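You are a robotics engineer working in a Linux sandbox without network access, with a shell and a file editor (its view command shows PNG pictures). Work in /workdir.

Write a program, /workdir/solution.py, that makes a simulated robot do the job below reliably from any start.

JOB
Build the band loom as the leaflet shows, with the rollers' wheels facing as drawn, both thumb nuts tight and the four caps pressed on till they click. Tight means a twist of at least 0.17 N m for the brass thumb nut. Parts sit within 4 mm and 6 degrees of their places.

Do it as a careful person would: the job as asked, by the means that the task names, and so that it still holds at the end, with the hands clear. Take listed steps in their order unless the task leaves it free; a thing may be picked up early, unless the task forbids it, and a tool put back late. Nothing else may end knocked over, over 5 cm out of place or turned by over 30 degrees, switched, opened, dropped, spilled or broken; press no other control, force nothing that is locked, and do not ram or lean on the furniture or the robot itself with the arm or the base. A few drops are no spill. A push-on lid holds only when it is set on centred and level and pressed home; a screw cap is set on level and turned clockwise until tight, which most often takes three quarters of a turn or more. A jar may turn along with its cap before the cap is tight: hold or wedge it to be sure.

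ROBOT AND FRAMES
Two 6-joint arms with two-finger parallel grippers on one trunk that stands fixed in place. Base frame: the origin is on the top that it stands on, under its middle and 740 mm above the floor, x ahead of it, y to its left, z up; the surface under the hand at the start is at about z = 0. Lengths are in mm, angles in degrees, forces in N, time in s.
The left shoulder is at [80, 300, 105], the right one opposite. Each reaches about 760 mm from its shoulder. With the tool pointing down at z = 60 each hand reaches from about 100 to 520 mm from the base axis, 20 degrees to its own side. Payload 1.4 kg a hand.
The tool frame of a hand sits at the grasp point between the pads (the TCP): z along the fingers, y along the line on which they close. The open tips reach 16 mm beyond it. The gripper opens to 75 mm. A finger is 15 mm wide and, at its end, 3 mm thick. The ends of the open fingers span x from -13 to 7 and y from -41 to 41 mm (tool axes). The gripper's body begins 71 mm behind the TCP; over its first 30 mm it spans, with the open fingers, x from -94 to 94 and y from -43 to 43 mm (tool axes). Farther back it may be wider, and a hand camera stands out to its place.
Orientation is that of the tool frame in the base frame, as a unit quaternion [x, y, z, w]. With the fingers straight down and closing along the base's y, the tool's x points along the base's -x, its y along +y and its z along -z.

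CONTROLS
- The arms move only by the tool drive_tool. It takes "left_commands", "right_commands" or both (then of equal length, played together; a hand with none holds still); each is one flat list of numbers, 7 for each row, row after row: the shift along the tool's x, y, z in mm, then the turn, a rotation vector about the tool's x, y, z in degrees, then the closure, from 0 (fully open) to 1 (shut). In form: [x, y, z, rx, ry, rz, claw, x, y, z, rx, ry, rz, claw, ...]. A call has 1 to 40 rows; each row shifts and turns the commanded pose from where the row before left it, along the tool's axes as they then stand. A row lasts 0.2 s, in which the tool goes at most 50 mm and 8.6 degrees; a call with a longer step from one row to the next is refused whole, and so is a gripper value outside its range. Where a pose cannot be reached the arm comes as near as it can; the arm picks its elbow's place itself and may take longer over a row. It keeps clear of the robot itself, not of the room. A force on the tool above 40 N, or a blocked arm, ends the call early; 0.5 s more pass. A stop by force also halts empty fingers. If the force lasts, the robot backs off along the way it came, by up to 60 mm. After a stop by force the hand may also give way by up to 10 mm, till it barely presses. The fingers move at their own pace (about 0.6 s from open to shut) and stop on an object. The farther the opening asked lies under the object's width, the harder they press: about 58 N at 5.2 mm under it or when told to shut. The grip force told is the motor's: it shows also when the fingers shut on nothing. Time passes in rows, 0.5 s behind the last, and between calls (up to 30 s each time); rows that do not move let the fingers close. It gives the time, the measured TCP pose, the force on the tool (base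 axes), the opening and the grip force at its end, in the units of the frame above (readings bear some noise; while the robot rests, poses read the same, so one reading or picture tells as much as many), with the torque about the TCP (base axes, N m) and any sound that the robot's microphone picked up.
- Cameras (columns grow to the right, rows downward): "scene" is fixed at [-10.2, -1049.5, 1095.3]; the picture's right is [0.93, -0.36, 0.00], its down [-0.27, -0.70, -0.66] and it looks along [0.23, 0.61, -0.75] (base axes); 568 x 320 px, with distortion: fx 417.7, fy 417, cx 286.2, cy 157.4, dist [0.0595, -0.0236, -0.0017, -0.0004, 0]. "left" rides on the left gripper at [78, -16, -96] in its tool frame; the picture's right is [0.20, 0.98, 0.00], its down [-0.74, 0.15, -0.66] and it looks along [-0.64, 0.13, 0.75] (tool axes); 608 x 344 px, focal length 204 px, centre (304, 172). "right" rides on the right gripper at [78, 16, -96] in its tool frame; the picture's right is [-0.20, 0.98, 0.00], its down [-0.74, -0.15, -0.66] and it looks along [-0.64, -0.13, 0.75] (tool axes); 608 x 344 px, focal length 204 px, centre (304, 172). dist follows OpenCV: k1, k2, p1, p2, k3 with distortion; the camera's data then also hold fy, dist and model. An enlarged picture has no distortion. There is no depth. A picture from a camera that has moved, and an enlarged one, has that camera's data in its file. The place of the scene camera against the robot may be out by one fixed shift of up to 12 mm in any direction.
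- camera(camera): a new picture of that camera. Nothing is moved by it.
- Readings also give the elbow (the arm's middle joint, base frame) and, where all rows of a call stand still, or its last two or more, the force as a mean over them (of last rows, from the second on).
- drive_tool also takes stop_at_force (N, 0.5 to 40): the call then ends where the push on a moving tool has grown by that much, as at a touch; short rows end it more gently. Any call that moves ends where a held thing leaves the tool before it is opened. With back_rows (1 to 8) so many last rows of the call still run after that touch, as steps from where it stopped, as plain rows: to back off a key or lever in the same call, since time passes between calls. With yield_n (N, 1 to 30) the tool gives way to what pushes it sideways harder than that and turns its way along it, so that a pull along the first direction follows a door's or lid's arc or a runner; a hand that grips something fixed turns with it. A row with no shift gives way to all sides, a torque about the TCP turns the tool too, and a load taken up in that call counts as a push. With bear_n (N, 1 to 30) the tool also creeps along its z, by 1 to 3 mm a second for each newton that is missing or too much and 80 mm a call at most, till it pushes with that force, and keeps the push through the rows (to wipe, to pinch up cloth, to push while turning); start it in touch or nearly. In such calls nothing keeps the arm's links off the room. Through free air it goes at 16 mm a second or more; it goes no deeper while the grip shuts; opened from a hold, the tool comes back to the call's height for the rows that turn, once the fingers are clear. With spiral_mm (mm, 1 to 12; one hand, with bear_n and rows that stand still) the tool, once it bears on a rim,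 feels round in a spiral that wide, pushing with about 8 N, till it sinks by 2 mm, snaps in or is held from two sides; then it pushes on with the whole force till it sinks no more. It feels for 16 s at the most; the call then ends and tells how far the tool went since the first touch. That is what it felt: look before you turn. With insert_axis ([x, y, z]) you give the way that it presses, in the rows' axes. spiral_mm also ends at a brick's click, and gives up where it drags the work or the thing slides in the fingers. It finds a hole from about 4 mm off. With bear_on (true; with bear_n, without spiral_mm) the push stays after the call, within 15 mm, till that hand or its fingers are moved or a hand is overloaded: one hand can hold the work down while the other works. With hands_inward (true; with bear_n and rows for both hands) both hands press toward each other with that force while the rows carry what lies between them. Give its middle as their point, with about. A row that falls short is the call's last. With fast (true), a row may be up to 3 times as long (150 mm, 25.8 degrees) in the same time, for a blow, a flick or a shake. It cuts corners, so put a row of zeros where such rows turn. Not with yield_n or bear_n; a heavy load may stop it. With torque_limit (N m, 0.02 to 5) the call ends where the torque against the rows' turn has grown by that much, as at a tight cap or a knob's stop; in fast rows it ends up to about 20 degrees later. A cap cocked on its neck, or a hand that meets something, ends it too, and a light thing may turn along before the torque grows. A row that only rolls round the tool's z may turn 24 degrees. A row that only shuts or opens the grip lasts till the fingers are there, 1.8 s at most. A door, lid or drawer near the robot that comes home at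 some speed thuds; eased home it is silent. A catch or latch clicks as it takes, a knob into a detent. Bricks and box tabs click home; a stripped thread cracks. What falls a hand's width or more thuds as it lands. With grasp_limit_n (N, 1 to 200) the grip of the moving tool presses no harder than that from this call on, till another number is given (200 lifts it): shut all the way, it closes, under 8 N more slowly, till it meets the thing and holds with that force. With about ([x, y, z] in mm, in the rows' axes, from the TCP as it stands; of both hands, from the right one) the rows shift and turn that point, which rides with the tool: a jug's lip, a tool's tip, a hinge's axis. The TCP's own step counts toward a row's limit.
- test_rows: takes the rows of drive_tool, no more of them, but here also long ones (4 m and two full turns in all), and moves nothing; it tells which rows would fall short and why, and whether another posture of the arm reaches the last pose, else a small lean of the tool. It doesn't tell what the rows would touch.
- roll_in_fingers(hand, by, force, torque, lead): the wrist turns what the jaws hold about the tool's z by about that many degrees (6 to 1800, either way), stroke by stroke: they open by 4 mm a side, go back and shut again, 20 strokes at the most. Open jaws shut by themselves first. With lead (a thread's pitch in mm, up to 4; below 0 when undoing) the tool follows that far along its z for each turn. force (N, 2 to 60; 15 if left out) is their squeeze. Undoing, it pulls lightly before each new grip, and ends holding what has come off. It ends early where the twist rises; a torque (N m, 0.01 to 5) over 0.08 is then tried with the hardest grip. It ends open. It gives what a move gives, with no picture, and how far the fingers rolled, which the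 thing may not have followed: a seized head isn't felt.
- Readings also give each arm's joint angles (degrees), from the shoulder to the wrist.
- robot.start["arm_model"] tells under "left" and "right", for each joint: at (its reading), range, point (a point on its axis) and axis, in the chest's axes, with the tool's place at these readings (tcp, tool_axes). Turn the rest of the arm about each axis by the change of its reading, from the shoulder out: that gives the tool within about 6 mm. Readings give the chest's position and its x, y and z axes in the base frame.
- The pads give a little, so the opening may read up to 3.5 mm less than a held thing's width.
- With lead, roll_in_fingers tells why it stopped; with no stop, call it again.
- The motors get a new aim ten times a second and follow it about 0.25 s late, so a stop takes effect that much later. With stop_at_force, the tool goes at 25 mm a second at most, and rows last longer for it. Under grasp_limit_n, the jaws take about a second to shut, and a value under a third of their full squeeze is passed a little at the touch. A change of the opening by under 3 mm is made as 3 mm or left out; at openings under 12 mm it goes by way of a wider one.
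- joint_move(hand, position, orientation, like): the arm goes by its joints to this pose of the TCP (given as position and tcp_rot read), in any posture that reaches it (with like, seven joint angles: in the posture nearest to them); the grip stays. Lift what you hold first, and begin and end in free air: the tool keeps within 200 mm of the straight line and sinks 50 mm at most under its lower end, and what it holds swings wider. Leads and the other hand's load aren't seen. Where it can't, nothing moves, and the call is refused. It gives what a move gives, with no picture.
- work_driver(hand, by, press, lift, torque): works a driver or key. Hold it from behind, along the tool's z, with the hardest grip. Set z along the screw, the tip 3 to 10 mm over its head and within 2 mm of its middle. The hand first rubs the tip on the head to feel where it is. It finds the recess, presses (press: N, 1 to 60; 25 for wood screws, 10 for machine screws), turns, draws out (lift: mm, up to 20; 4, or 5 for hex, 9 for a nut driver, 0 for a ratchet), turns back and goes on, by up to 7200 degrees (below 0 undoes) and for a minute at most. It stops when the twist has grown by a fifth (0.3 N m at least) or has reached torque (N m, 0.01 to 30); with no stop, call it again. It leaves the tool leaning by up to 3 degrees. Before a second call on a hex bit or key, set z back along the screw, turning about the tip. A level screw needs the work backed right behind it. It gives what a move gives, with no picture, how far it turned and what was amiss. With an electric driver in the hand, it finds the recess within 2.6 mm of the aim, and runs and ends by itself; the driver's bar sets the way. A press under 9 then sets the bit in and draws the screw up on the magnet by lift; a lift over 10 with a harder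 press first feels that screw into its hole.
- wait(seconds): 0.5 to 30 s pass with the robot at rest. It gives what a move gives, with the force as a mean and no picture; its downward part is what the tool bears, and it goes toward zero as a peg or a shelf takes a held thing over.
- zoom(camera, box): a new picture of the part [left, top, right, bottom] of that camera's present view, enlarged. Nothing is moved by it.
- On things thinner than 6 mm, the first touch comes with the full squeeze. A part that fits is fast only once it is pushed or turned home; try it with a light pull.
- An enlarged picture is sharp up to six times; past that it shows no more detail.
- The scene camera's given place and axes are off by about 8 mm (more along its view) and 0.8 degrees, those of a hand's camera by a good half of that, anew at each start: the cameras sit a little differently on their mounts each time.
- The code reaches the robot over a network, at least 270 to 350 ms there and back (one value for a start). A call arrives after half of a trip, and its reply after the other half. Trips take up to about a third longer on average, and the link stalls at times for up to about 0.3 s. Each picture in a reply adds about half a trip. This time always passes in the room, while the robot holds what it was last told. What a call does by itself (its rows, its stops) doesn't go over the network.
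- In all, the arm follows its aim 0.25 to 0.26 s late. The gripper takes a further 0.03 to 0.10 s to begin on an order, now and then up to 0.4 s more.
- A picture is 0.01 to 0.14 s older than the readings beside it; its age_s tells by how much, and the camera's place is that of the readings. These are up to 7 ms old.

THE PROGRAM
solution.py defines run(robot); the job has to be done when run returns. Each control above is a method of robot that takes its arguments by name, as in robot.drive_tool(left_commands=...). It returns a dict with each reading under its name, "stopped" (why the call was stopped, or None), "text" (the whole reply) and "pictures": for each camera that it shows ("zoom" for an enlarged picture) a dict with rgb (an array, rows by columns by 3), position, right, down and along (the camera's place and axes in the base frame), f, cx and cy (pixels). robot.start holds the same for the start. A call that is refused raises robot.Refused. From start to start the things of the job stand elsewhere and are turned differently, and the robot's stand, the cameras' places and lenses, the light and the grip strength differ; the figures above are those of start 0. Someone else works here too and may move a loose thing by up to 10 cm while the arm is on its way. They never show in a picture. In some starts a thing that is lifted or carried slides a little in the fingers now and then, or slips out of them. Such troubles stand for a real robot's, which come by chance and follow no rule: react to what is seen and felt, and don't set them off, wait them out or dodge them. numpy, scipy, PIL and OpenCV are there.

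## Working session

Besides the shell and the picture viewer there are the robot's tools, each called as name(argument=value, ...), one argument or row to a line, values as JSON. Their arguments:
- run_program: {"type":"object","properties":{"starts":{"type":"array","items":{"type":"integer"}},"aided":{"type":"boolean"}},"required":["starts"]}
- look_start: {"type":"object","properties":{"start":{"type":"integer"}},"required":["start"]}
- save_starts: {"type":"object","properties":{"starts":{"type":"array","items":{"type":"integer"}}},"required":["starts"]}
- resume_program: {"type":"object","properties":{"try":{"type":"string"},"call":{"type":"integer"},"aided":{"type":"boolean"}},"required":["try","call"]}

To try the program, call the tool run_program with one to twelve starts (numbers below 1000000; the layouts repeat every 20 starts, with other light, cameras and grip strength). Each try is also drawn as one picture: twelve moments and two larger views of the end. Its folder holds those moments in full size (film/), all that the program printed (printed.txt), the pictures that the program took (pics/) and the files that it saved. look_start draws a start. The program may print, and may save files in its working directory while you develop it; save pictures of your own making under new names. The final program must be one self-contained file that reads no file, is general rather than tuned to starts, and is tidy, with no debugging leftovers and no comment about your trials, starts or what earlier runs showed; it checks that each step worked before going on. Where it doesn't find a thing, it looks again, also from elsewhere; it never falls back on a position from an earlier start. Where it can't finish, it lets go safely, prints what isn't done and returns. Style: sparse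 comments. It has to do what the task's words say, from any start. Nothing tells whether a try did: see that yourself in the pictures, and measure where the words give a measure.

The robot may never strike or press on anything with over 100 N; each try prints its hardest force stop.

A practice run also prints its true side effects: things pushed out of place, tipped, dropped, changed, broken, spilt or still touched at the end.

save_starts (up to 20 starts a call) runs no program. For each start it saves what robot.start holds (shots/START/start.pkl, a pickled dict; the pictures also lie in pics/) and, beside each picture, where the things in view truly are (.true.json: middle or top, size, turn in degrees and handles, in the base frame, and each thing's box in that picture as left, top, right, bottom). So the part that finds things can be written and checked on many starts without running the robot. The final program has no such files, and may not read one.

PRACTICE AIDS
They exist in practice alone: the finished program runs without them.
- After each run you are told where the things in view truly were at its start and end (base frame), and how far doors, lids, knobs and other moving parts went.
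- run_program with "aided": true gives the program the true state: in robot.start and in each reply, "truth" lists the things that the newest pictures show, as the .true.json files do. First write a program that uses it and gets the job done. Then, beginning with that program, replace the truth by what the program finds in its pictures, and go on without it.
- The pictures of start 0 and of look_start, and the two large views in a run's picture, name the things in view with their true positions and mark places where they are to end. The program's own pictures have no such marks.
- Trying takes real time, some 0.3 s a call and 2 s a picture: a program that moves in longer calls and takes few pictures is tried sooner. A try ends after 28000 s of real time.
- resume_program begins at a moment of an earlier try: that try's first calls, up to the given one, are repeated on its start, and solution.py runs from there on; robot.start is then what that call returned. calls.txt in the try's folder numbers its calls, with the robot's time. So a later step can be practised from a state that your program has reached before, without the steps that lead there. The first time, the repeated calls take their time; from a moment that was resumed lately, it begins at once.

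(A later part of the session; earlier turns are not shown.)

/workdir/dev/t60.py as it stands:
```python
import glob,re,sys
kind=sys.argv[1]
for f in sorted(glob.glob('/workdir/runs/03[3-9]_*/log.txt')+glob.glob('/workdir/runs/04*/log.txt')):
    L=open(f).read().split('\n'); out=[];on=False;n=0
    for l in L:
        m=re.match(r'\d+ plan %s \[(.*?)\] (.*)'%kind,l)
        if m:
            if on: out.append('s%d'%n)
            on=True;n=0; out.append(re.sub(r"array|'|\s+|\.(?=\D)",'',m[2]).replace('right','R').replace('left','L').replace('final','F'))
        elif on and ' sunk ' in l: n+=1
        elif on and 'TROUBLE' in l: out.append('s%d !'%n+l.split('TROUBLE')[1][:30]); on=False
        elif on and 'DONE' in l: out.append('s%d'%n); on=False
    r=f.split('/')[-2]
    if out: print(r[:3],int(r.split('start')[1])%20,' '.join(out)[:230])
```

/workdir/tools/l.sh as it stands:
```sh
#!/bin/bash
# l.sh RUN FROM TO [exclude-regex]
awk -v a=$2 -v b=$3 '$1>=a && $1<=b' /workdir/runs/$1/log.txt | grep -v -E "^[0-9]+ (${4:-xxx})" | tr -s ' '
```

run_program(
  starts=[124,126,120,121,127,130,131,134,135,136,138,139],
)

```text
start 124: the program ran to its end; ended at 1943 s after 1402 calls; force stops 0; side effects: none; picture: runs/043_start124/film.png
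truly, at the start (base frame, mm): notched loom post middle [258.0, 220.0, 54.0], turned -92.0 degrees; notched loom post middle [323.0, 217.0, 54.0], turned -92.0 degrees; notched loom post middle [255.0, 138.0, 54.0], turned -92.0 degrees; notched loom post middle [319.0, 135.0, 54.0], turned -92.0 degrees; green cloth roller middle [326.0, -388.0, 30.0], turned -90.0 degrees; red warp roller middle [326.0, -460.0, 30.0], turned -90.0 degrees; white warp comb middle [429.0, 124.0, 47.0], turned -92.0 degrees; orange card pack middle [423.0, 208.0, 37.0], turned -92.0 degrees; brown clamp bar middle [462.0, -389.0, 14.0], turned -90.0 degrees; black post cap middle [190.0, -206.0, 10.0], turned -82.0 degrees; black post cap middle [441.0, -221.0, 10.0], turned -40.0 degrees; black post cap middle [515.0, -277.0, 10.0], turned -78.0 degrees; black post cap middle [140.0, -188.0, 10.0], turned 83.0 degrees; brass thumb nut middle [364.0, -538.0, 7.0], turned -86.0 degrees; green round bead middle [332.0, 325.0, 17.0], turned -90.0 degrees; wooden top ring middle [442.0, 380.0, 22.0], turned -90.0 degrees
truly, at the end (base frame, mm): notched loom post middle [379.0, -5.0, 55.0], turned -90.0 degrees; notched loom post middle [287.0, -5.0, 55.0], turned -90.0 degrees; notched loom post middle [378.0, -275.0, 55.0], turned -90.0 degrees; notched loom post middle [286.0, -275.0, 55.0], turned -90.0 degrees; green cloth roller middle [328.0, -5.0, 67.0], turned -90.0 degrees; red warp roller middle [327.0, -275.0, 67.0], turned -90.0 degrees; white warp comb middle [332.0, -214.0, 48.0], turned -90.0 degrees; orange card pack middle [332.0, -147.0, 38.0], turned 90.0 degrees; brown clamp bar middle [333.0, -75.0, 73.0], turned -90.0 degrees; black post cap middle [287.0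, -5.0, 102.0], turned -90.0 degrees; black post cap middle [378.0, -275.0, 102.0], turned -90.0 degrees; black post cap middle [286.0, -275.0, 102.0], turned -91.0 degrees; black post cap middle [379.0, -5.0, 102.0], turned 90.0 degrees; brass thumb nut middle [366.0, -74.0, 85.0], turned 125.0 degrees; brass thumb nut middle [298.0, -74.0, 85.0], turned 128.0 degrees; brass dome nut middle [274.0, 435.0, 17.0], turned 90.0 degrees
truly, parts that move: teal kit box left side turns from 90 (shut) to 0 (open) degrees: 0 at the start, 0 to 0 on the way, 0 at the end; teal kit box left back ear turns from 90 (shut) to 0 (open) degrees: 0 at the start, 0 to 0 on the way, 0 at the end
219 Trying the nut again: the nut lies otherwise than planned
The loom is built.

start 126: the program ran to its end; ended at 1752 s after 1177 calls; force stops 0; side effects: none; picture: runs/043_start126/film.png
truly, at the start (base frame, mm): notched loom post middle [247.0, 245.0, 54.0], turned -94.0 degrees; notched loom post middle [312.0, 241.0, 54.0], turned -94.0 degrees; notched loom post middle [242.0, 163.0, 54.0], turned -94.0 degrees; notched loom post middle [307.0, 159.0, 54.0], turned -94.0 degrees; green cloth roller middle [245.0, -327.0, 30.0], turned -89.0 degrees; red warp roller middle [245.0, -399.0, 30.0], turned -89.0 degrees; white warp comb middle [416.0, 145.0, 47.0], turned -94.0 degrees; orange card pack middle [412.0, 229.0, 37.0], turned -94.0 degrees; brown clamp bar middle [467.0, -76.0, 6.0], turned -165.0 degrees; black post cap middle [428.0, 39.0, 10.0], turned -4.0 degrees; black post cap middle [128.0, -100.0, 10.0], turned 36.0 degrees; black post cap middle [444.0, -217.0, 10.0], turned 11.0 degrees; black post cap middle [503.0, -224.0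, 10.0], turned 129.0 degrees; brass thumb nut middle [349.0, -532.0, 7.0], turned 84.0 degrees; brass thumb nut middle [425.0, -483.0, 7.0], turned 88.0 degrees; green round bead middle [332.0, 375.0, 17.0], turned -90.0 degrees
truly, at the end (base frame, mm): notched loom post middle [375.0, 42.0, 55.0], turned -90.0 degrees; notched loom post middle [283.0, 42.0, 55.0], turned -90.0 degrees; notched loom post middle [377.0, -227.0, 55.0], turned -90.0 degrees; notched loom post middle [285.0, -228.0, 55.0], turned -90.0 degrees; green cloth roller middle [325.0, 42.0, 67.0], turned -90.0 degrees; red warp roller middle [326.0, -228.0, 67.0], turned -89.0 degrees; white warp comb middle [330.0, -167.0, 48.0], turned -90.0 degrees; orange card pack middle [330.0, -101.0, 38.0], turned -90.0 degrees; brown clamp bar middle [330.0, -27.0, 73.0], turned 90.0 degrees; black post cap middle [375.0, 42.0, 102.0], turned -89.0 degrees; black post cap middle [283.0, 42.0, 102.0], turned 90.0 degrees; black post cap middle [377.0, -227.0, 102.0], turned -89.0 degrees; black post cap middle [285.0, -228.0, 102.0], turned -89.0 degrees; brass thumb nut middle [296.0, -27.0, 85.0], turned -46.0 degrees; brass thumb nut middle [364.0, -27.0, 85.0], turned -126.0 degrees; brass dome nut middle [274.0, 485.0, 17.0], turned 90.0 degrees
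truly, parts that move: teal kit box left back ear turns from 90 (shut) to 0 (open) degrees: 0 at the start, 0 to 0 on the way, 0 at the end; teal kit box left lid wing turns from 90 (shut) to 0 (open) degrees: 0 at the start, 0 to 0 on the way, 0 at the end
The loom is built.

start 120: the program ran to its end; ended at 1834 s after 1154 calls; force stops 0; side effects: none; picture: runs/043_start120/film.png
truly, at the start (base frame, mm): notched loom post middle [272.0, 159.0, 54.0], turned -94.0 degrees; notched loom post middle [337.0, 155.0, 54.0], turned -94.0 degrees; notched loom post middle [267.0, 77.0, 54.0], turned -94.0 degrees; notched loom post middle [332.0, 73.0, 54.0], turned -94.0 degrees; green cloth roller middle [326.0, -438.0, 30.0], turned -90.0 degrees; red warp roller middle [326.0, -510.0, 30.0], turned -90.0 degrees; white warp comb middle [441.0, 59.0, 47.0], turned -94.0 degrees; orange card pack middle [436.0, 144.0, 37.0], turned -94.0 degrees; brown clamp bar middle [267.0, -613.0, 6.0], turned 95.0 degrees; black post cap middle [457.0, -64.0, 10.0], turned 93.0 degrees; black post cap middle [202.0, -182.0, 10.0], turned -66.0 degrees; black post cap middle [468.0, -285.0, 10.0], turned 172.0 degrees; black post cap middle [451.0, -616.0, 10.0], turned -23.0 degrees; brass thumb nut middle [484.0, -528.0, 15.0], turned 149.0 degrees; brass thumb nut middle [551.0, -555.0, 7.0], turned -97.0 degrees; wooden top ring middle [442.0, 330.0, 22.0], turned -90.0 degrees
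truly, at the end (base frame, mm): notched loom post middle [377.0, -53.0, 55.0], turned -90.0 degrees; notched loom post middle [285.0, -54.0, 55.0], turned -90.0 degrees; notched loom post middle [378.0, -323.0, 55.0], turned -90.0 degrees; notched loom post middle [286.0, -323.0, 55.0], turned -90.0 degrees; green cloth roller middle [327.0, -54.0, 67.0], turned -89.0 degrees; red warp roller middle [327.0, -324.0, 67.0], turned -90.0 degrees; white warp comb middle [332.0, -262.0, 48.0], turned -90.0 degrees; orange card pack middle [331.0, -197.0, 38.0], turned -90.0 degrees; brown clamp bar middle [331.0, -123.0, 73.0], turned 90.0 degrees; black post cap middle [377.0, -53.0, 102.0], turned 89.0 degrees; black post cap middle [285.0, -54.0, 102.0], turned -90.0 degrees; black post cap middle [378.0, -323.0, 102.0], turned 90.0 degrees; black post cap middle [286.0, -323.0, 102.0], turned -90.0 degrees; brass thumb nut middle [365.0, -122.0, 85.0], turned -138.0 degrees; brass thumb nut middle [297.0, -123.0, 85.0], turned 13.0 degrees; blue parts board middle [382.0, -473.0, 16.0], turned -90.0 degrees
truly, parts that move: teal kit box left side turns from 90 (shut) to 0 (open) degrees: 0 at the start, 0 to 0 on the way, 0 at the end; teal kit box left lid wing turns from 90 (shut) to 0 (open) degrees: 0 at the start, 0 to 0 on the way, 0 at the end
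The loom is built.

start 121: the program ran to its end; ended at 1698 s after 1174 calls; force stops 0; side effects: none; picture: runs/043_start121/film.png
truly, at the start (base frame, mm): notched loom post middle [258.0, 213.0, 54.0], turned -98.0 degrees; notched loom post middle [323.0, 204.0, 54.0], turned -98.0 degrees; notched loom post middle [247.0, 132.0, 54.0], turned -98.0 degrees; notched loom post middle [312.0, 123.0, 54.0], turned -98.0 degrees; green cloth roller middle [326.0, -388.0, 30.0], turned -90.0 degrees; red warp roller middle [326.0, -460.0, 30.0], turned -90.0 degrees; white warp comb middle [420.0, 101.0, 47.0], turned -98.0 degrees; orange card pack middle [421.0, 186.0, 37.0], turned -98.0 degrees; brown clamp bar middle [222.0, -564.0, 6.0], turned -53.0 degrees; black post cap middle [462.0, -101.0, 10.0], turned 37.0 degrees; black post cap middle [184.0, -111.0, 10.0], turned 61.0 degrees; black post cap middle [501.0, -155.0, 10.0], turned -128.0 degrees; brass thumb nut middle [490.0, -292.0, 7.0], turned 27.0 degrees; brass thumb nut middle [454.0, -545.0, 7.0], turned -32.0 degrees; green round bead middle [332.0, 325.0, 17.0], turned -90.0 degrees; wooden top ring middle [442.0, 380.0, 22.0], turned -90.0 degrees
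truly, at the end (base frame, mm): notched loom post middle [380.0, -1.0, 55.0], turned -90.0 degrees; notched loom post middle [288.0, 0.0, 55.0], turned -90.0 degrees; notched loom post middle [378.0, -271.0, 55.0], turned -90.0 degrees; notched loom post middle [286.0, -270.0, 55.0], turned -90.0 degrees; green cloth roller middle [329.0, 0.0, 67.0], turned -90.0 degrees; red warp roller middle [327.0, -270.0, 67.0], turned -90.0 degrees; white warp comb middle [332.0, -209.0, 48.0], turned -90.0 degrees; orange card pack middle [332.0, -143.0, 38.0], turned -90.0 degrees; brown clamp bar middle [334.0, -69.0, 73.0], turned -90.0 degrees; black post cap middle [380.0, -1.0, 102.0], turned 90.0 degrees; black post cap middle [288.0, 0.0, 102.0], turned 89.0 degrees; black post cap middle [286.0, -270.0, 102.0], turned 90.0 degrees; black post cap middle [378.0, -271.0, 102.0], turned -90.0 degrees; brass thumb nut middle [299.0, -69.0, 85.0], turned -133.0 degrees; candle stand base middle [357.0, 580.0, 62.0], turned -90.0 degrees; brass candle cup middle [332.0, 415.0, 25.0], turned -90.0 degrees
truly, parts that move: teal kit box left side turns from 90 (shut) to 0 (open) degrees: 0 at the start, 0 to 0 on the way, 0 at the end; teal kit box left back ear turns from 90 (shut) to 0 (open) degrees: 0 at the start, 0 to 0 on the way, 0 at the end
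The loom is built.

start 127: the program ran to its end; ended at 1853 s after 1535 calls; force stops 0; side effects: none; picture: runs/043_start127/film.png
truly, at the start (base frame, mm): notched loom post middle [189.0, 196.0, 54.0], turned -90.0 degrees; notched loom post middle [189.0, 114.0, 54.0], turned -90.0 degrees; notched loom post middle [254.0, 113.0, 54.0], turned -90.0 degrees; green cloth roller middle [276.0, -388.0, 30.0], turned -90.0 degrees; red warp roller middle [276.0, -460.0, 30.0], turned -90.0 degrees; white warp comb middle [364.0, 106.0, 47.0], turned -90.0 degrees; orange card pack middle [354.0, 190.0, 37.0], turned -90.0 degrees; brown clamp bar middle [411.0, -439.0, 14.0], turned 127.0 degrees; black post cap middle [409.0, -142.0, 10.0], turned 144.0 degrees; black post cap middle [174.0, -91.0, 10.0], turned 75.0 degrees; black post cap middle [435.0, -303.0, 10.0], turned 65.0 degrees; black post cap middle [417.0, -245.0, 10.0], turned -95.0 degrees; brass thumb nut middle [412.0, -543.0, 7.0], turned 161.0 degrees; brass thumb nut middle [150.0, -285.0, 7.0], turned -66.0 degrees; wooden top ring middle [392.0, 380.0, 22.0], turned -90.0 degrees; green round bead middle [282.0, 325.0, 17.0], turned -90.0 degrees
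truly, at the end (base frame, mm): notched loom post middle [235.0, -8.0, 55.0], turned -90.0 degrees; notched loom post middle [328.0, -8.0, 55.0], turned -90.0 degrees; notched loom post middle [236.0, -278.0, 55.0], turned -90.0 degrees; notched loom post middle [328.0, -278.0, 55.0], turned -90.0 degrees; green cloth roller middle [277.0, -9.0, 67.0], turned -90.0 degrees; red warp roller middle [277.0, -279.0, 67.0], turned -90.0 degrees; white warp comb middle [282.0, -217.0, 48.0], turned -90.0 degrees; orange card pack middle [282.0, -152.0, 38.0], turned 90.0 degrees; brown clamp bar middle [281.0, -77.0, 73.0], turned 90.0 degrees; black post cap middle [235.0, -8.0, 102.0], turned -90.0 degrees; black post cap middle [328.0, -8.0, 102.0], turned 90.0 degrees; black post cap middle [236.0, -278.0, 102.0], turned 90.0 degrees; black post cap middle [328.0, -278.0, 102.0], turned -90.0 degrees; brass thumb nut middle [248.0, -77.0, 85.0], turned -64.0 degrees; brass thumb nut middle [316.0, -77.0, 85.0], turned 90.0 degrees; blue parts board middle [332.0, -425.0, 16.0], turned -90.0 degrees
truly, parts that move: teal kit box left back ear turns from 90 (shut) to 0 (open) degrees: 0 at the start, 0 to 0 on the way, 0 at the end; teal kit box left side turns from 90 (shut) to 0 (open) degrees: 0 at the start, 0 to 0 on the way, 0 at the end; teal kit box left lid wing turns from 90 (shut) to 0 (open) degrees: 0 at the start, 0 to 0 on the way, 0 at the end
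The loom is built.

start 130: the program ran to its end; ended at 1691 s after 1115 calls; force stops 0; side effects: none; picture: runs/043_start130/film.png
truly, at the start (base frame, mm): notched loom post middle [264.0, 164.0, 54.0], turned -96.0 degrees; notched loom post middle [329.0, 158.0, 54.0], turned -96.0 degrees; notched loom post middle [256.0, 83.0, 54.0], turned -96.0 degrees; notched loom post middle [321.0, 76.0, 54.0], turned -96.0 degrees; green cloth roller middle [309.0, -426.0, 30.0], turned -93.0 degrees; red warp roller middle [305.0, -498.0, 30.0], turned -93.0 degrees; white warp comb middle [430.0, 59.0, 47.0], turned -96.0 degrees; orange card pack middle [428.0, 143.0, 37.0], turned -96.0 degrees; brown clamp bar middle [444.0, -434.0, 14.0], turned -93.0 degrees; black post cap middle [498.0, -166.0, 10.0], turned 158.0 degrees; black post cap middle [468.0, -223.0, 10.0], turned 141.0 degrees; black post cap middle [210.0, -223.0, 10.0], turned -39.0 degrees; black post cap middle [461.0, -116.0, 10.0], turned -98.0 degrees; brass thumb nut middle [536.0, -599.0, 7.0], turned 120.0 degrees; brass thumb nut middle [323.0, -603.0, 7.0], turned -166.0 degrees; wooden top ring middle [442.0, 330.0, 22.0], turned -90.0 degrees
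truly, at the end (base frame, mm): notched loom post middle [376.0, -57.0, 55.0], turned -89.0 degrees; notched loom post middle [285.0, -57.0, 55.0], turned -90.0 degrees; notched loom post middle [378.0, -327.0, 55.0], turned -90.0 degrees; notched loom post middle [286.0, -327.0, 55.0], turned -90.0 degrees; green cloth roller middle [326.0, -57.0, 67.0], turned -89.0 degrees; red warp roller middle [327.0, -328.0, 67.0], turned -90.0 degrees; white warp comb middle [332.0, -266.0, 48.0], turned -90.0 degrees; orange card pack middle [331.0, -200.0, 38.0], turned -90.0 degrees; brown clamp bar middle [331.0, -126.0, 73.0], turned -91.0 degrees; black post cap middle [285.0, -57.0, 102.0], turned -90.0 degrees; black post cap middle [286.0, -327.0, 102.0], turned 90.0 degrees; black post cap middle [378.0, -327.0, 102.0], turned -90.0 degrees; black post cap middle [376.0, -57.0, 102.0], turned -90.0 degrees; brass thumb nut middle [365.0, -126.0, 85.0], turned -119.0 degrees; brass thumb nut middle [297.0, -126.0, 85.0], turned 48.0 degrees; candle stand base middle [357.0, 530.0, 62.0], turned -90.0 degrees
truly, parts that move: teal kit box left lid wing turns from 90 (shut) to 0 (open) degrees: 0 at the start, 0 to 0 on the way, 0 at the end
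737 Trying the red roller again: the red roller does not seem to sit right
The loom is built.

start 131: the program ran to its end; ended at 2123 s after 1657 calls; force stops 0; side effects: none; picture: runs/043_start131/film.png
truly, at the start (base frame, mm): notched loom post middle [260.0, 259.0, 54.0], turned -93.0 degrees; notched loom post middle [325.0, 256.0, 54.0], turned -93.0 degrees; notched loom post middle [255.0, 177.0, 54.0], turned -93.0 degrees; notched loom post middle [320.0, 174.0, 54.0], turned -93.0 degrees; green cloth roller middle [326.0, -338.0, 30.0], turned -90.0 degrees; red warp roller middle [326.0, -410.0, 30.0], turned -90.0 degrees; white warp comb middle [430.0, 161.0, 47.0], turned -93.0 degrees; orange card pack middle [424.0, 245.0, 37.0], turned -93.0 degrees; brown clamp bar middle [467.0, -221.0, 6.0], turned 116.0 degrees; black post cap middle [451.0, -118.0, 10.0], turned 132.0 degrees; black post cap middle [144.0, -173.0, 10.0], turned -119.0 degrees; black post cap middle [472.0, -51.0, 10.0], turned -2.0 degrees; black post cap middle [470.0, -498.0, 10.0], turned -71.0 degrees; brass thumb nut middle [451.0, -377.0, 15.0], turned -129.0 degrees; brass thumb nut middle [201.0, -348.0, 7.0], turned 35.0 degrees; blue parts board middle [382.0, -375.0, 16.0], turned -90.0 degrees
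truly, at the end (base frame, mm): notched loom post middle [374.0, 49.0, 55.0], turned -89.0 degrees; notched loom post middle [282.0, 47.0, 55.0], turned -89.0 degrees; notched loom post middle [286.0, -223.0, 55.0], turned -89.0 degrees; green cloth roller middle [323.0, 48.0, 67.0], turned -89.0 degrees; red warp roller middle [325.0, -223.0, 67.0], turned -89.0 degrees; white warp comb middle [331.0, -161.0, 48.0], turned -89.0 degrees; orange card pack middle [330.0, -95.0, 38.0], turned -89.0 degrees; brown clamp bar middle [329.0, -22.0, 73.0], turned 91.0 degrees; black post cap middle [282.0, 47.0, 102.0], turned 90.0 degrees; black post cap middle [378.0, -222.0, 102.0], turned 91.0 degrees; black post cap middle [374.0, 49.0, 102.0], turned 91.0 degrees; black post cap middle [286.0, -223.0, 102.0], turned 91.0 degrees; brass thumb nut middle [295.0, -22.0, 85.0], turned 60.0 degrees; brass thumb nut middle [363.0, -21.0, 85.0], turned 164.0 degrees; brass dome nut middle [274.0, 485.0, 17.0], turned 90.0 degrees; brass candle cup middle [332.0, 465.0, 25.0], turned -90.0 degrees
truly, parts that move: teal kit box left side turns from 90 (shut) to 0 (open) degrees: 0 at the start, 0 to 0 on the way, 0 at the end
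The loom is built.

start 134: the program ran to its end; ended at 1666 s after 1008 calls; force stops 0; side effects: none; picture: runs/043_start134/film.png
truly, at the start (base frame, mm): notched loom post middle [262.0, 318.0, 54.0], turned -95.0 degrees; notched loom post middle [326.0, 312.0, 54.0], turned -95.0 degrees; notched loom post middle [254.0, 236.0, 54.0], turned -95.0 degrees; notched loom post middle [319.0, 230.0, 54.0], turned -95.0 degrees; green cloth roller middle [326.0, -288.0, 30.0], turned -90.0 degrees; red warp roller middle [326.0, -360.0, 30.0], turned -90.0 degrees; white warp comb middle [427.0, 213.0, 47.0], turned -95.0 degrees; orange card pack middle [425.0, 297.0, 37.0], turned -95.0 degrees; brown clamp bar middle [493.0, -144.0, 6.0], turned -16.0 degrees; black post cap middle [484.0, 60.0, 10.0], turned -118.0 degrees; black post cap middle [429.0, 22.0, 10.0], turned 51.0 degrees; black post cap middle [436.0, -192.0, 10.0], turned -77.0 degrees; black post cap middle [189.0, -56.0, 10.0], turned 55.0 degrees; brass thumb nut middle [463.0, -37.0, 7.0], turned 62.0 degrees; brass thumb nut middle [289.0, -468.0, 7.0], turned -117.0 degrees; blue parts board middle [382.0, -325.0, 16.0], turned -90.0 degrees
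truly, at the end (base frame, mm): notched loom post middle [377.0, 96.0, 55.0], turned -90.0 degrees; notched loom post middle [285.0, 96.0, 55.0], turned -90.0 degrees; notched loom post middle [378.0, -174.0, 55.0], turned -90.0 degrees; notched loom post middle [286.0, -175.0, 55.0], turned -90.0 degrees; green cloth roller middle [327.0, 96.0, 67.0], turned -90.0 degrees; red warp roller middle [325.0, -174.0, 67.0], turned -90.0 degrees; white warp comb middle [332.0, -114.0, 48.0], turned -90.0 degrees; orange card pack middle [331.0, -47.0, 38.0], turned -90.0 degrees; brown clamp bar middle [331.0, 26.0, 73.0], turned -90.0 degrees; black post cap middle [286.0, -175.0, 102.0], turned -90.0 degrees; black post cap middle [378.0, -174.0, 102.0], turned 90.0 degrees; brass thumb nut middle [365.0, 26.0, 85.0], turned 145.0 degrees; brass thumb nut middle [297.0, 26.0, 85.0], turned 113.0 degrees; brass candle cup middle [332.0, 515.0, 25.0], turned -90.0 degrees; teal kit box left side middle [251.0, -607.0, 2.0], turned to 0.0 degrees (shut 90.0, open 0.0); teal kit box left front ear middle [163.0, -607.0, 2.0], turned to -0.0 degrees (shut 90.0, open 0.0)
truly, parts that move: teal kit box left back ear turns from 90 (shut) to 0 (open) degrees: 0 at the start, 0 to 0 on the way, 0 at the end; teal kit box left side turns from 90 (shut) to 0 (open) degrees: 0 at the start, 0 to 0 on the way, 0 at the end; teal kit box left front ear turns from 90 (shut) to 0 (open) degrees: -0 at the start, -0 to -0 on the way, -0 at the end
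740 Trying the red roller again: the red roller does not seem to sit right
The loom is built.

start 135: the program ran to its end; ended at 1764 s after 1276 calls; force stops 0; side effects: none; picture: runs/043_start135/film.png
truly, at the start (base frame, mm): notched loom post middle [171.0, 205.0, 54.0], turned -90.0 degrees; notched loom post middle [236.0, 205.0, 54.0], turned -90.0 degrees; notched loom post middle [171.0, 123.0, 54.0], turned -90.0 degrees; notched loom post middle [236.0, 123.0, 54.0], turned -90.0 degrees; green cloth roller middle [195.0, -421.0, 30.0], turned -83.0 degrees; red warp roller middle [204.0, -492.0, 30.0], turned -83.0 degrees; white warp comb middle [346.0, 116.0, 47.0], turned -90.0 degrees; orange card pack middle [336.0, 200.0, 37.0], turned -90.0 degrees; brown clamp bar middle [408.0, -175.0, 6.0], turned 2.0 degrees; black post cap middle [133.0, -189.0, 10.0], turned -97.0 degrees; black post cap middle [394.0, -34.0, 10.0], turned -137.0 degrees; black post cap middle [342.0, -96.0, 10.0], turned 106.0 degrees; black post cap middle [87.0, -70.0, 10.0], turned -161.0 degrees; brass thumb nut middle [341.0, -391.0, 15.0], turned -138.0 degrees; brass thumb nut middle [348.0, -228.0, 7.0], turned 121.0 degrees; wooden top ring middle [342.0, 380.0, 22.0], turned -90.0 degrees
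truly, at the end (base frame, mm): notched loom post middle [187.0, -1.0, 55.0], turned -90.0 degrees; notched loom post middle [279.0, -1.0, 55.0], turned -90.0 degrees; notched loom post middle [186.0, -271.0, 55.0], turned -90.0 degrees; notched loom post middle [278.0, -271.0, 55.0], turned -90.0 degrees; green cloth roller middle [227.0, -1.0, 67.0], turned -89.0 degrees; red warp roller middle [228.0, -271.0, 67.0], turned -90.0 degrees; white warp comb middle [232.0, -210.0, 48.0], turned 90.0 degrees; orange card pack middle [232.0, -144.0, 38.0], turned -90.0 degrees; brown clamp bar middle [233.0, -70.0, 73.0], turned -90.0 degrees; black post cap middle [186.0, -271.0, 102.0], turned -91.0 degrees; black post cap middle [279.0, -1.0, 102.0], turned -90.0 degrees; black post cap middle [278.0, -271.0, 102.0], turned 89.0 degrees; black post cap middle [187.0, -1.0, 102.0], turned -90.0 degrees; brass thumb nut middle [198.0, -70.0, 85.0], turned 8.0 degrees; brass thumb nut middle [266.0, -70.0, 85.0], turned -11.0 degrees; candle stand base middle [257.0, 580.0, 62.0], turned -90.0 degrees
82 Trying the bar again: the bar is not where it was
The loom is built.

start 136: the program ran to its end; ended at 2529 s after 1590 calls; force stops 0; side effects: none; picture: runs/043_start136/film.png
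truly, at the start (base frame, mm): notched loom post middle [198.0, 219.0, 54.0], turned -92.0 degrees; notched loom post middle [263.0, 216.0, 54.0], turned -92.0 degrees; notched loom post middle [195.0, 137.0, 54.0], turned -92.0 degrees; notched loom post middle [260.0, 134.0, 54.0], turned -92.0 degrees; green cloth roller middle [276.0, -388.0, 30.0], turned -90.0 degrees; red warp roller middle [276.0, -460.0, 30.0], turned -90.0 degrees; white warp comb middle [369.0, 123.0, 47.0], turned -92.0 degrees; orange card pack middle [363.0, 207.0, 37.0], turned -92.0 degrees; brown clamp bar middle [415.0, -451.0, 14.0], turned 105.0 degrees; black post cap middle [457.0, -38.0, 10.0], turned 58.0 degrees; black post cap middle [455.0, -239.0, 10.0], turned -21.0 degrees; black post cap middle [381.0, -109.0, 10.0], turned 15.0 degrees; black post cap middle [162.0, -233.0, 10.0], turned -124.0 degrees; brass thumb nut middle [192.0, -572.0, 7.0], turned -27.0 degrees; brass thumb nut middle [425.0, -569.0, 7.0], turned 9.0 degrees; wooden top ring middle [392.0, 380.0, 22.0], turned -90.0 degrees
truly, at the end (base frame, mm): notched loom post middle [329.0, -1.0, 55.0], turned -90.0 degrees; notched loom post middle [237.0, -1.0, 55.0], turned -90.0 degrees; notched loom post middle [327.0, -271.0, 55.0], turned -90.0 degrees; notched loom post middle [235.0, -271.0, 55.0], turned -90.0 degrees; green cloth roller middle [278.0, -1.0, 67.0], turned -90.0 degrees; red warp roller middle [274.0, -271.0, 67.0], turned -90.0 degrees; white warp comb middle [281.0, -210.0, 48.0], turned -90.0 degrees; orange card pack middle [282.0, -144.0, 38.0], turned -90.0 degrees; brown clamp bar middle [282.0, -70.0, 73.0], turned 90.0 degrees; black post cap middle [329.0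, -1.0, 102.0], turned 90.0 degrees; black post cap middle [235.0, -271.0, 102.0], turned 90.0 degrees; black post cap middle [237.0, -1.0, 102.0], turned 90.0 degrees; black post cap middle [327.0, -271.0, 102.0], turned -90.0 degrees; brass thumb nut middle [316.0, -70.0, 85.0], turned -173.0 degrees; brass thumb nut middle [248.0, -70.0, 85.0], turned 99.0 degrees; candle stand base middle [307.0, 580.0, 62.0], turned -90.0 degrees
truly, parts that move: teal kit box left side turns from 90 (shut) to 0 (open) degrees: 0 at the start, 0 to 0 on the way, 0 at the end; teal kit box left lid wing turns from 90 (shut) to 0 (open) degrees: 0 at the start, 0 to 0 on the way, 0 at the end
376 Trying the nut again: no nut is within reach
429 Trying the nut again: the nut is lost
478 Trying the nut again: the nut is not where it was
547 Trying the nut again: the nut is lost
613 Trying the nut again: the nut is not where it was
1529 Trying the comb again: the comb is not in its place
The loom is built.

start 138: the program ran to its end; ended at 2251 s after 1856 calls; force stops 0; side effects: none; picture: runs/043_start138/film.png
truly, at the start (base frame, mm): notched loom post middle [256.0, 323.0, 54.0], turned -93.0 degrees; notched loom post middle [321.0, 320.0, 54.0], turned -93.0 degrees; notched loom post middle [252.0, 241.0, 54.0], turned -93.0 degrees; notched loom post middle [317.0, 238.0, 54.0], turned -93.0 degrees; green cloth roller middle [326.0, -288.0, 30.0], turned -90.0 degrees; red warp roller middle [326.0, -360.0, 30.0], turned -90.0 degrees; white warp comb middle [426.0, 226.0, 47.0], turned -93.0 degrees; orange card pack middle [420.0, 310.0, 37.0], turned -93.0 degrees; brown clamp bar middle [462.0, -289.0, 14.0], turned -90.0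 degrees; black post cap middle [446.0, 3.0, 10.0], turned 12.0 degrees; black post cap middle [133.0, -98.0, 10.0], turned 117.0 degrees; black post cap middle [462.0, -46.0, 10.0], turned 36.0 degrees; black post cap middle [506.0, -111.0, 10.0], turned -161.0 degrees; brass thumb nut middle [202.0, -311.0, 7.0], turned -108.0 degrees; brass thumb nut middle [481.0, -191.0, 7.0], turned -145.0 degrees; blue parts board middle [382.0, -325.0, 16.0], turned -90.0 degrees
truly, at the end (base frame, mm): notched loom post middle [378.0, 97.0, 55.0], turned -90.0 degrees; notched loom post middle [286.0, 97.0, 55.0], turned -90.0 degrees; notched loom post middle [378.0, -173.0, 55.0], turned -90.0 degrees; notched loom post middle [286.0, -173.0, 55.0], turned -90.0 degrees; green cloth roller middle [327.0, 97.0, 67.0], turned -90.0 degrees; red warp roller middle [326.0, -173.0, 67.0], turned -90.0 degrees; white warp comb middle [332.0, -112.0, 48.0], turned -90.0 degrees; orange card pack middle [332.0, -46.0, 38.0], turned -90.0 degrees; brown clamp bar middle [331.0, 28.0, 73.0], turned -90.0 degrees; black post cap middle [378.0, 97.0, 102.0], turned -90.0 degrees; black post cap middle [378.0, -173.0, 102.0], turned 90.0 degrees; black post cap middle [286.0, 97.0, 102.0], turned 90.0 degrees; black post cap middle [286.0, -173.0, 102.0], turned -90.0 degrees; brass thumb nut middle [298.0, 28.0, 85.0], turned -100.0 degrees; brass thumb nut middle [366.0, 28.0, 85.0], turned -179.0 degrees; teal kit box left side middle [251.0, -607.0, 2.0], turned to 0.0 degrees (shut 90.0, open 0.0)
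truly, parts that move: teal kit box left side turns from 90 (shut) to 0 (open) degrees: 0 at the start, 0 to 0 on the way, 0 at the end
The loom is built.

start 139: the program ran to its end; ended at 1628 s after 1168 calls; force stops 0; side effects: none; picture: runs/043_start139/film.png
truly, at the start (base frame, mm): notched loom post middle [248.0, 164.0, 54.0], turned -96.0 degrees; notched loom post middle [313.0, 157.0, 54.0], turned -96.0 degrees; notched loom post middle [239.0, 83.0, 54.0], turned -96.0 degrees; notched loom post middle [304.0, 76.0, 54.0], turned -96.0 degrees; green cloth roller middle [244.0, -498.0, 30.0], turned -74.0 degrees; red warp roller middle [264.0, -567.0, 30.0], turned -74.0 degrees; white warp comb middle [413.0, 57.0, 47.0], turned -96.0 degrees; orange card pack middle [412.0, 141.0, 37.0], turned -96.0 degrees; brown clamp bar middle [374.0, -461.0, 14.0], turned -74.0 degrees; black post cap middle [505.0, -62.0, 10.0], turned 107.0 degrees; black post cap middle [500.0, -314.0, 10.0], turned 140.0 degrees; black post cap middle [170.0, -346.0, 10.0], turned -41.0 degrees; black post cap middle [468.0, -175.0, 10.0], turned -3.0 degrees; brass thumb nut middle [448.0, -304.0, 7.0], turned -90.0 degrees; brass thumb nut middle [497.0, -380.0, 7.0], turned -78.0 degrees; wooden top ring middle [442.0, 330.0, 22.0], turned -90.0 degrees
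truly, at the end (base frame, mm): notched loom post middle [376.0, -57.0, 55.0], turned -90.0 degrees; notched loom post middle [284.0, -58.0, 55.0], turned -90.0 degrees; notched loom post middle [377.0, -327.0, 55.0], turned -90.0 degrees; notched loom post middle [286.0, -328.0, 55.0], turned -90.0 degrees; green cloth roller middle [326.0, -58.0, 67.0], turned -90.0 degrees; red warp roller middle [326.0, -328.0, 67.0], turned -90.0 degrees; white warp comb middle [331.0, -266.0, 48.0], turned -90.0 degrees; orange card pack middle [331.0, -201.0, 38.0], turned -90.0 degrees; brown clamp bar middle [330.0, -126.0, 73.0], turned -90.0 degrees; black post cap middle [376.0, -57.0, 102.0], turned 90.0 degrees; black post cap middle [377.0, -327.0, 102.0], turned 90.0 degrees; black post cap middle [286.0, -328.0, 102.0], turned -89.0 degrees; black post cap middle [284.0, -58.0, 102.0], turned 91.0 degrees; brass thumb nut middle [364.0, -126.0, 85.0], turned -12.0 degrees; brass thumb nut middle [296.0, -127.0, 85.0], turned -54.0 degrees; blue parts board middle [307.0, -515.0, 16.0], turned -74.0 degrees
The loom is built.
```

```bash
cd /workdir; tools/l.sh 043_start136 0 700 "sight|off|steer|  sink|  press|  twist|fitted|calib|load|sunk" | cut -c1-230 | grep -v "cap\|roller" | head -70; tools/l.sh 043_start136 1500 1545 "sight|  sink" | cut -c1-150; python3 dev/t60.py comb | grep ^043
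```

```text
11 base right 0.94 617 [0.94, 0.65, 0.94, 0.61, 0.94, 0.6, 0.44, 0.45, 0.43, 0.44]
90 trays [(0.93, array([296., 180.]), 88), (0.6, array([ 340., -424.]), 92), (0.31, array([504., 148.]), 76)]
90 racks [np.float64(0.52), np.float64(1.06), np.float64(0.72), np.float64(0.67)]
90 detect bar [(0.63, array([ 420., -440., 14.])), (0.34, array([ 408., -417., 14.])), (0.34, array([258., 137., 14.])), (0.32, array([714., 55., 8.]))]
90 detect nut [(0.69, array([ 199., -571., 6.]))]
130 detect nut []
170 detect nut []
170 plan bar [ 420. -440. 14.] ('right', 'final', 4.3, 7, 22)
174 part bar 0.99 82 0.04 [-5.93 1.68 -1.5 0.64 0.02 -0.88]
178 part bar 0.99 126 0.05 [-0.67 1.01 0.29 0.45 0.2 -0.08]
184 settled (np.float64(2.4983389970675534), np.float64(0.3724408531720092))
185 shut 20.9 [-1.41 -0.87 -1.19 0.1 -0.26 -0.04]
211 DONE bar
213 plan nut [ 199. -571. 6.] ('right', 'final', 5.0, 0, 25)
217 part nut 1.0 71 0.05 [-0.39 -0.13 -0.86 -0.28 0.08 -0.02]
221 part nut 1.0 72 0.04 [ 0.41 -0.08 -0.12 -0.27 0.03 -0. ]
224 settled (np.float64(0.32098622024048173), np.float64(0.08729350142301524))
225 shut 23.5 [ 0.21 -0.46 0.26 0.27 0.02 0.05]
251 turning right 0.0 200 -200
376 DONE nut
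376 TROUBLE no nut is within reach
386 detect nut [(0.43, array([395., 45., 5.]))]
386 comb nut [(0.0, array([ 225., -386., 14.]), 0), (0.0, array([ 219., -397., 13.]), 3), (0.0, array([ 225., -386., 14.]), 180)]
388 detect nut []
388 comb nut []
400 detect nut []
400 comb nut [(0.19, array([ 427., -561., 8.]), 6), (0.19, array([ 437., -566., -2.]), 3), (0.19, array([ 438., -567., 2.]), 177), (0.18, array([ 432., -564., 7.]), 175)]
402 detect nut []
402 comb nut []
414 detect nut []
414 comb nut [(0.11, array([ 431., -564., 6.]), 6), (0.1, array([ 432., -567., 1.]), 5), (0.08, array([ 432., -565., 9.]), 175), (0.07, array([ 434., -570., 1.]), 176)]
429 detect nut []
429 comb nut [(0.14, array([ 323., -278., 29.]), 176), (0.12, array([ 610., -321., 7.]), 175), (0.1, array([ 605., -324., 8.]), 7), (0.09, array([ 612., -313., 6.]), 7)]
429 TROUBLE the nut is lost
442 detect nut []
442 comb nut []
444 detect nut []
444 comb nut []
456 detect nut []
456 comb nut [(0.17, array([ 431., -564., 9.]), 179), (0.15, array([ 430., -560., 7.]), 3), (0.08, array([ 433., -566., 1.]), 6), (0.07, array([ 431., -561., 8.]), 4)]
458 detect nut []
458 comb nut []
470 detect nut [(0.59, array([305., -96., 32.])), (0.31, array([347., 3., 8.]))]
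474 inspect [0.0, 0.0]
474 plan nut [305. -96. 32.] ('right', 'final', -2.6, 32, 25)
478 part nut 0.43 51 0.0 [ 1.59 -1.65 3.23 -0.63 28.36 0.01]
478 TROUBLE the nut is not where it was
495 detect nut [(0.37, array([377., -66., 8.]))]
495 comb nut [(0.02, array([333., -13., 31.]), 178), (0.0, array([349., -8., 6.]), 0), (0.0, array([333., -36., 30.]), 0), (0.0, array([337., -20., 30.]), 0)]
497 detect nut []
497 comb nut []
509 detect nut []
509 comb nut [(0.0, array([233., -68., 31.]), 0), (0.0, array([233., -68., 30.]), 180)]
517 detect nut []
517 comb nut [(0.03, array([321., 17., 27.]), 175), (0.01, array([318., -14., 25.]), 8)]
532 detect nut [(0.36, array([397., -88., 7.]))]
532 comb nut [(0.0, array([393., -84., 6.]), 0), (0.0, array([285., -80., 30.]), 0), (0.0, array([403., -89., 1.]), 8), (0.0, array([397., -84., 6.]), 180)]
547 detect nut []
547 comb nut [(0.1, array([ 276., -158., 30.]), 176), (0.08, array([ 535., -294., 6.]), 5), (0.07, array([ 329., -253., 30.]), 3), (0.07, array([ 331., -250., 32.]), 178)]
547 TROUBLE the nut is lost
561 detect nut []
561 comb nut [(0.0, array([349., -28., 7.]), 0), (0.0, array([341., -28., 31.]), 0), (0.0, array([353., -12., 6.]), 0), (0.0, array([341., -28., 30.]), 180)]
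563 detect nut []
563 comb nut []
575 detect nut []
575 comb nut [(0.0, array([241., -64., 31.]), 0), (0.0, array([241., -64., 30.]), 180)]
577 detect nut []
577 comb nut []
589 detect nut []
589 comb nut [(0.0, array([237., -72., 30.]), 0), (0.0, array([237., -72., 30.]), 180), (0.0, array([ 225., -388., 15.]), 0), (0.0, array([ 229., -392., 14.]), 180)]
1503 load 1.0 48 [ 0.1 0.01 0.02 0.03 0.07 -0.09]
1503 off [ 0.95 -2.24 47.87 -0.85 -0.46 0.16]
1506 load 1.0 47 [ 0.21 0.03 0. 0.05 0.13 -0.04]
1506 off [ 1.68 -2.74 21.47 -1.31 -0.51 0.22]
1506 steer 21.46 miss 4.26
1509 load 1.0 47 [ 0.05 0. -0.03 0.02 0.01 -0. ]
1509 off [ 0.36 -0.42 21.5 -0.74 -0.1 0.03]
1509 steer 21.5 miss 1.06
1513 load 1.0 33 [-0.01 -0.02 -0.05 0.01 -0.08 -0.03]
1513 off [ 0.15 9.68 15.25 2.86 0.23 -0.83]
1513 sunk 15.23 [0. 0. 0.] [9.71 0.01 0. ] [0. 0. 0.]
1516 load 1.0 47 [ 0.08 0.03 -0.01 0.04 0.12 -0.02]
1516 off [ 1.82 -2.63 19.85 0.04 -0.46 -0.57]
1516 steer 19.85 miss 2.61
1519 load 1.0 46 [-0.02 0. -0.02 0.02 -0.03 0.01]
1519 off [ 0.44 -4.8 19.8 -0.54 -0.16 -0.07]
1519 steer 19.78 miss 3.09
1524 load 1.0 29 [-0.04 0.01 -0.03 0.05 0.06 0.01]
1524 off [-0.05 -1.79 0.21 0.53 0.22 0.23]
1524 sunk 0.21 [-1.2 0. 0. ] [-1.79 0.03 0. ] [-1. -0. 0.]
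1529 fitted comb 0.79 57 [ 74.07 0.45 55.31 -20.65 2.19 0.3 ]
1529 TROUBLE the comb is not in its place
1537 fitted comb 0.98 122 [74.21 -0.27 46.46 0.12 -0.18 -0.01]
1537 DONE comb
1537 plan card pack [358. 212. 37.] ('left', 'final', 1.4, 16, 12)
1543 part card pack 1.0 76 0.89 [-1.54 0.95 -1.47 -0.07 0.24 -0.2 ]
043 0 (R,F,4.6,40,8) s4
043 1 (R,F,2.9,40,8) s1
043 4 (R,F,2.6,48,8) s3
043 6 (L,F,2.7,48,8) s3
043 7 (R,F,7.1,24,8) s1
043 10 (R,F,7.5,24,8) s1
043 11 (L,F,2.2,48,8) s1
043 14 (L,F,9.3,24,8) s1
043 15 (R,F,5.7,8,8) s1
043 16 (R,F,3.7,40,8) s2 ! the comb is not in its place
043 18 (L,F,7.3,32,8) s1
043 19 (R,F,5.9,32,8) s1
```

```bash
cd /workdir && ls && wc -l src/*.py
```

```text
dev
pics
runs
shots
solution.py
src
start0
tools
view
   222 src/a_geom.py
   300 src/b_vision.py
   137 src/c_parts.py
   354 src/d_arm.py
   144 src/e_find.py
   349 src/f_shop.py
   201 src/g_plan.py
   272 src/h_hand.py
   291 src/i_job.py
  2270 total
```

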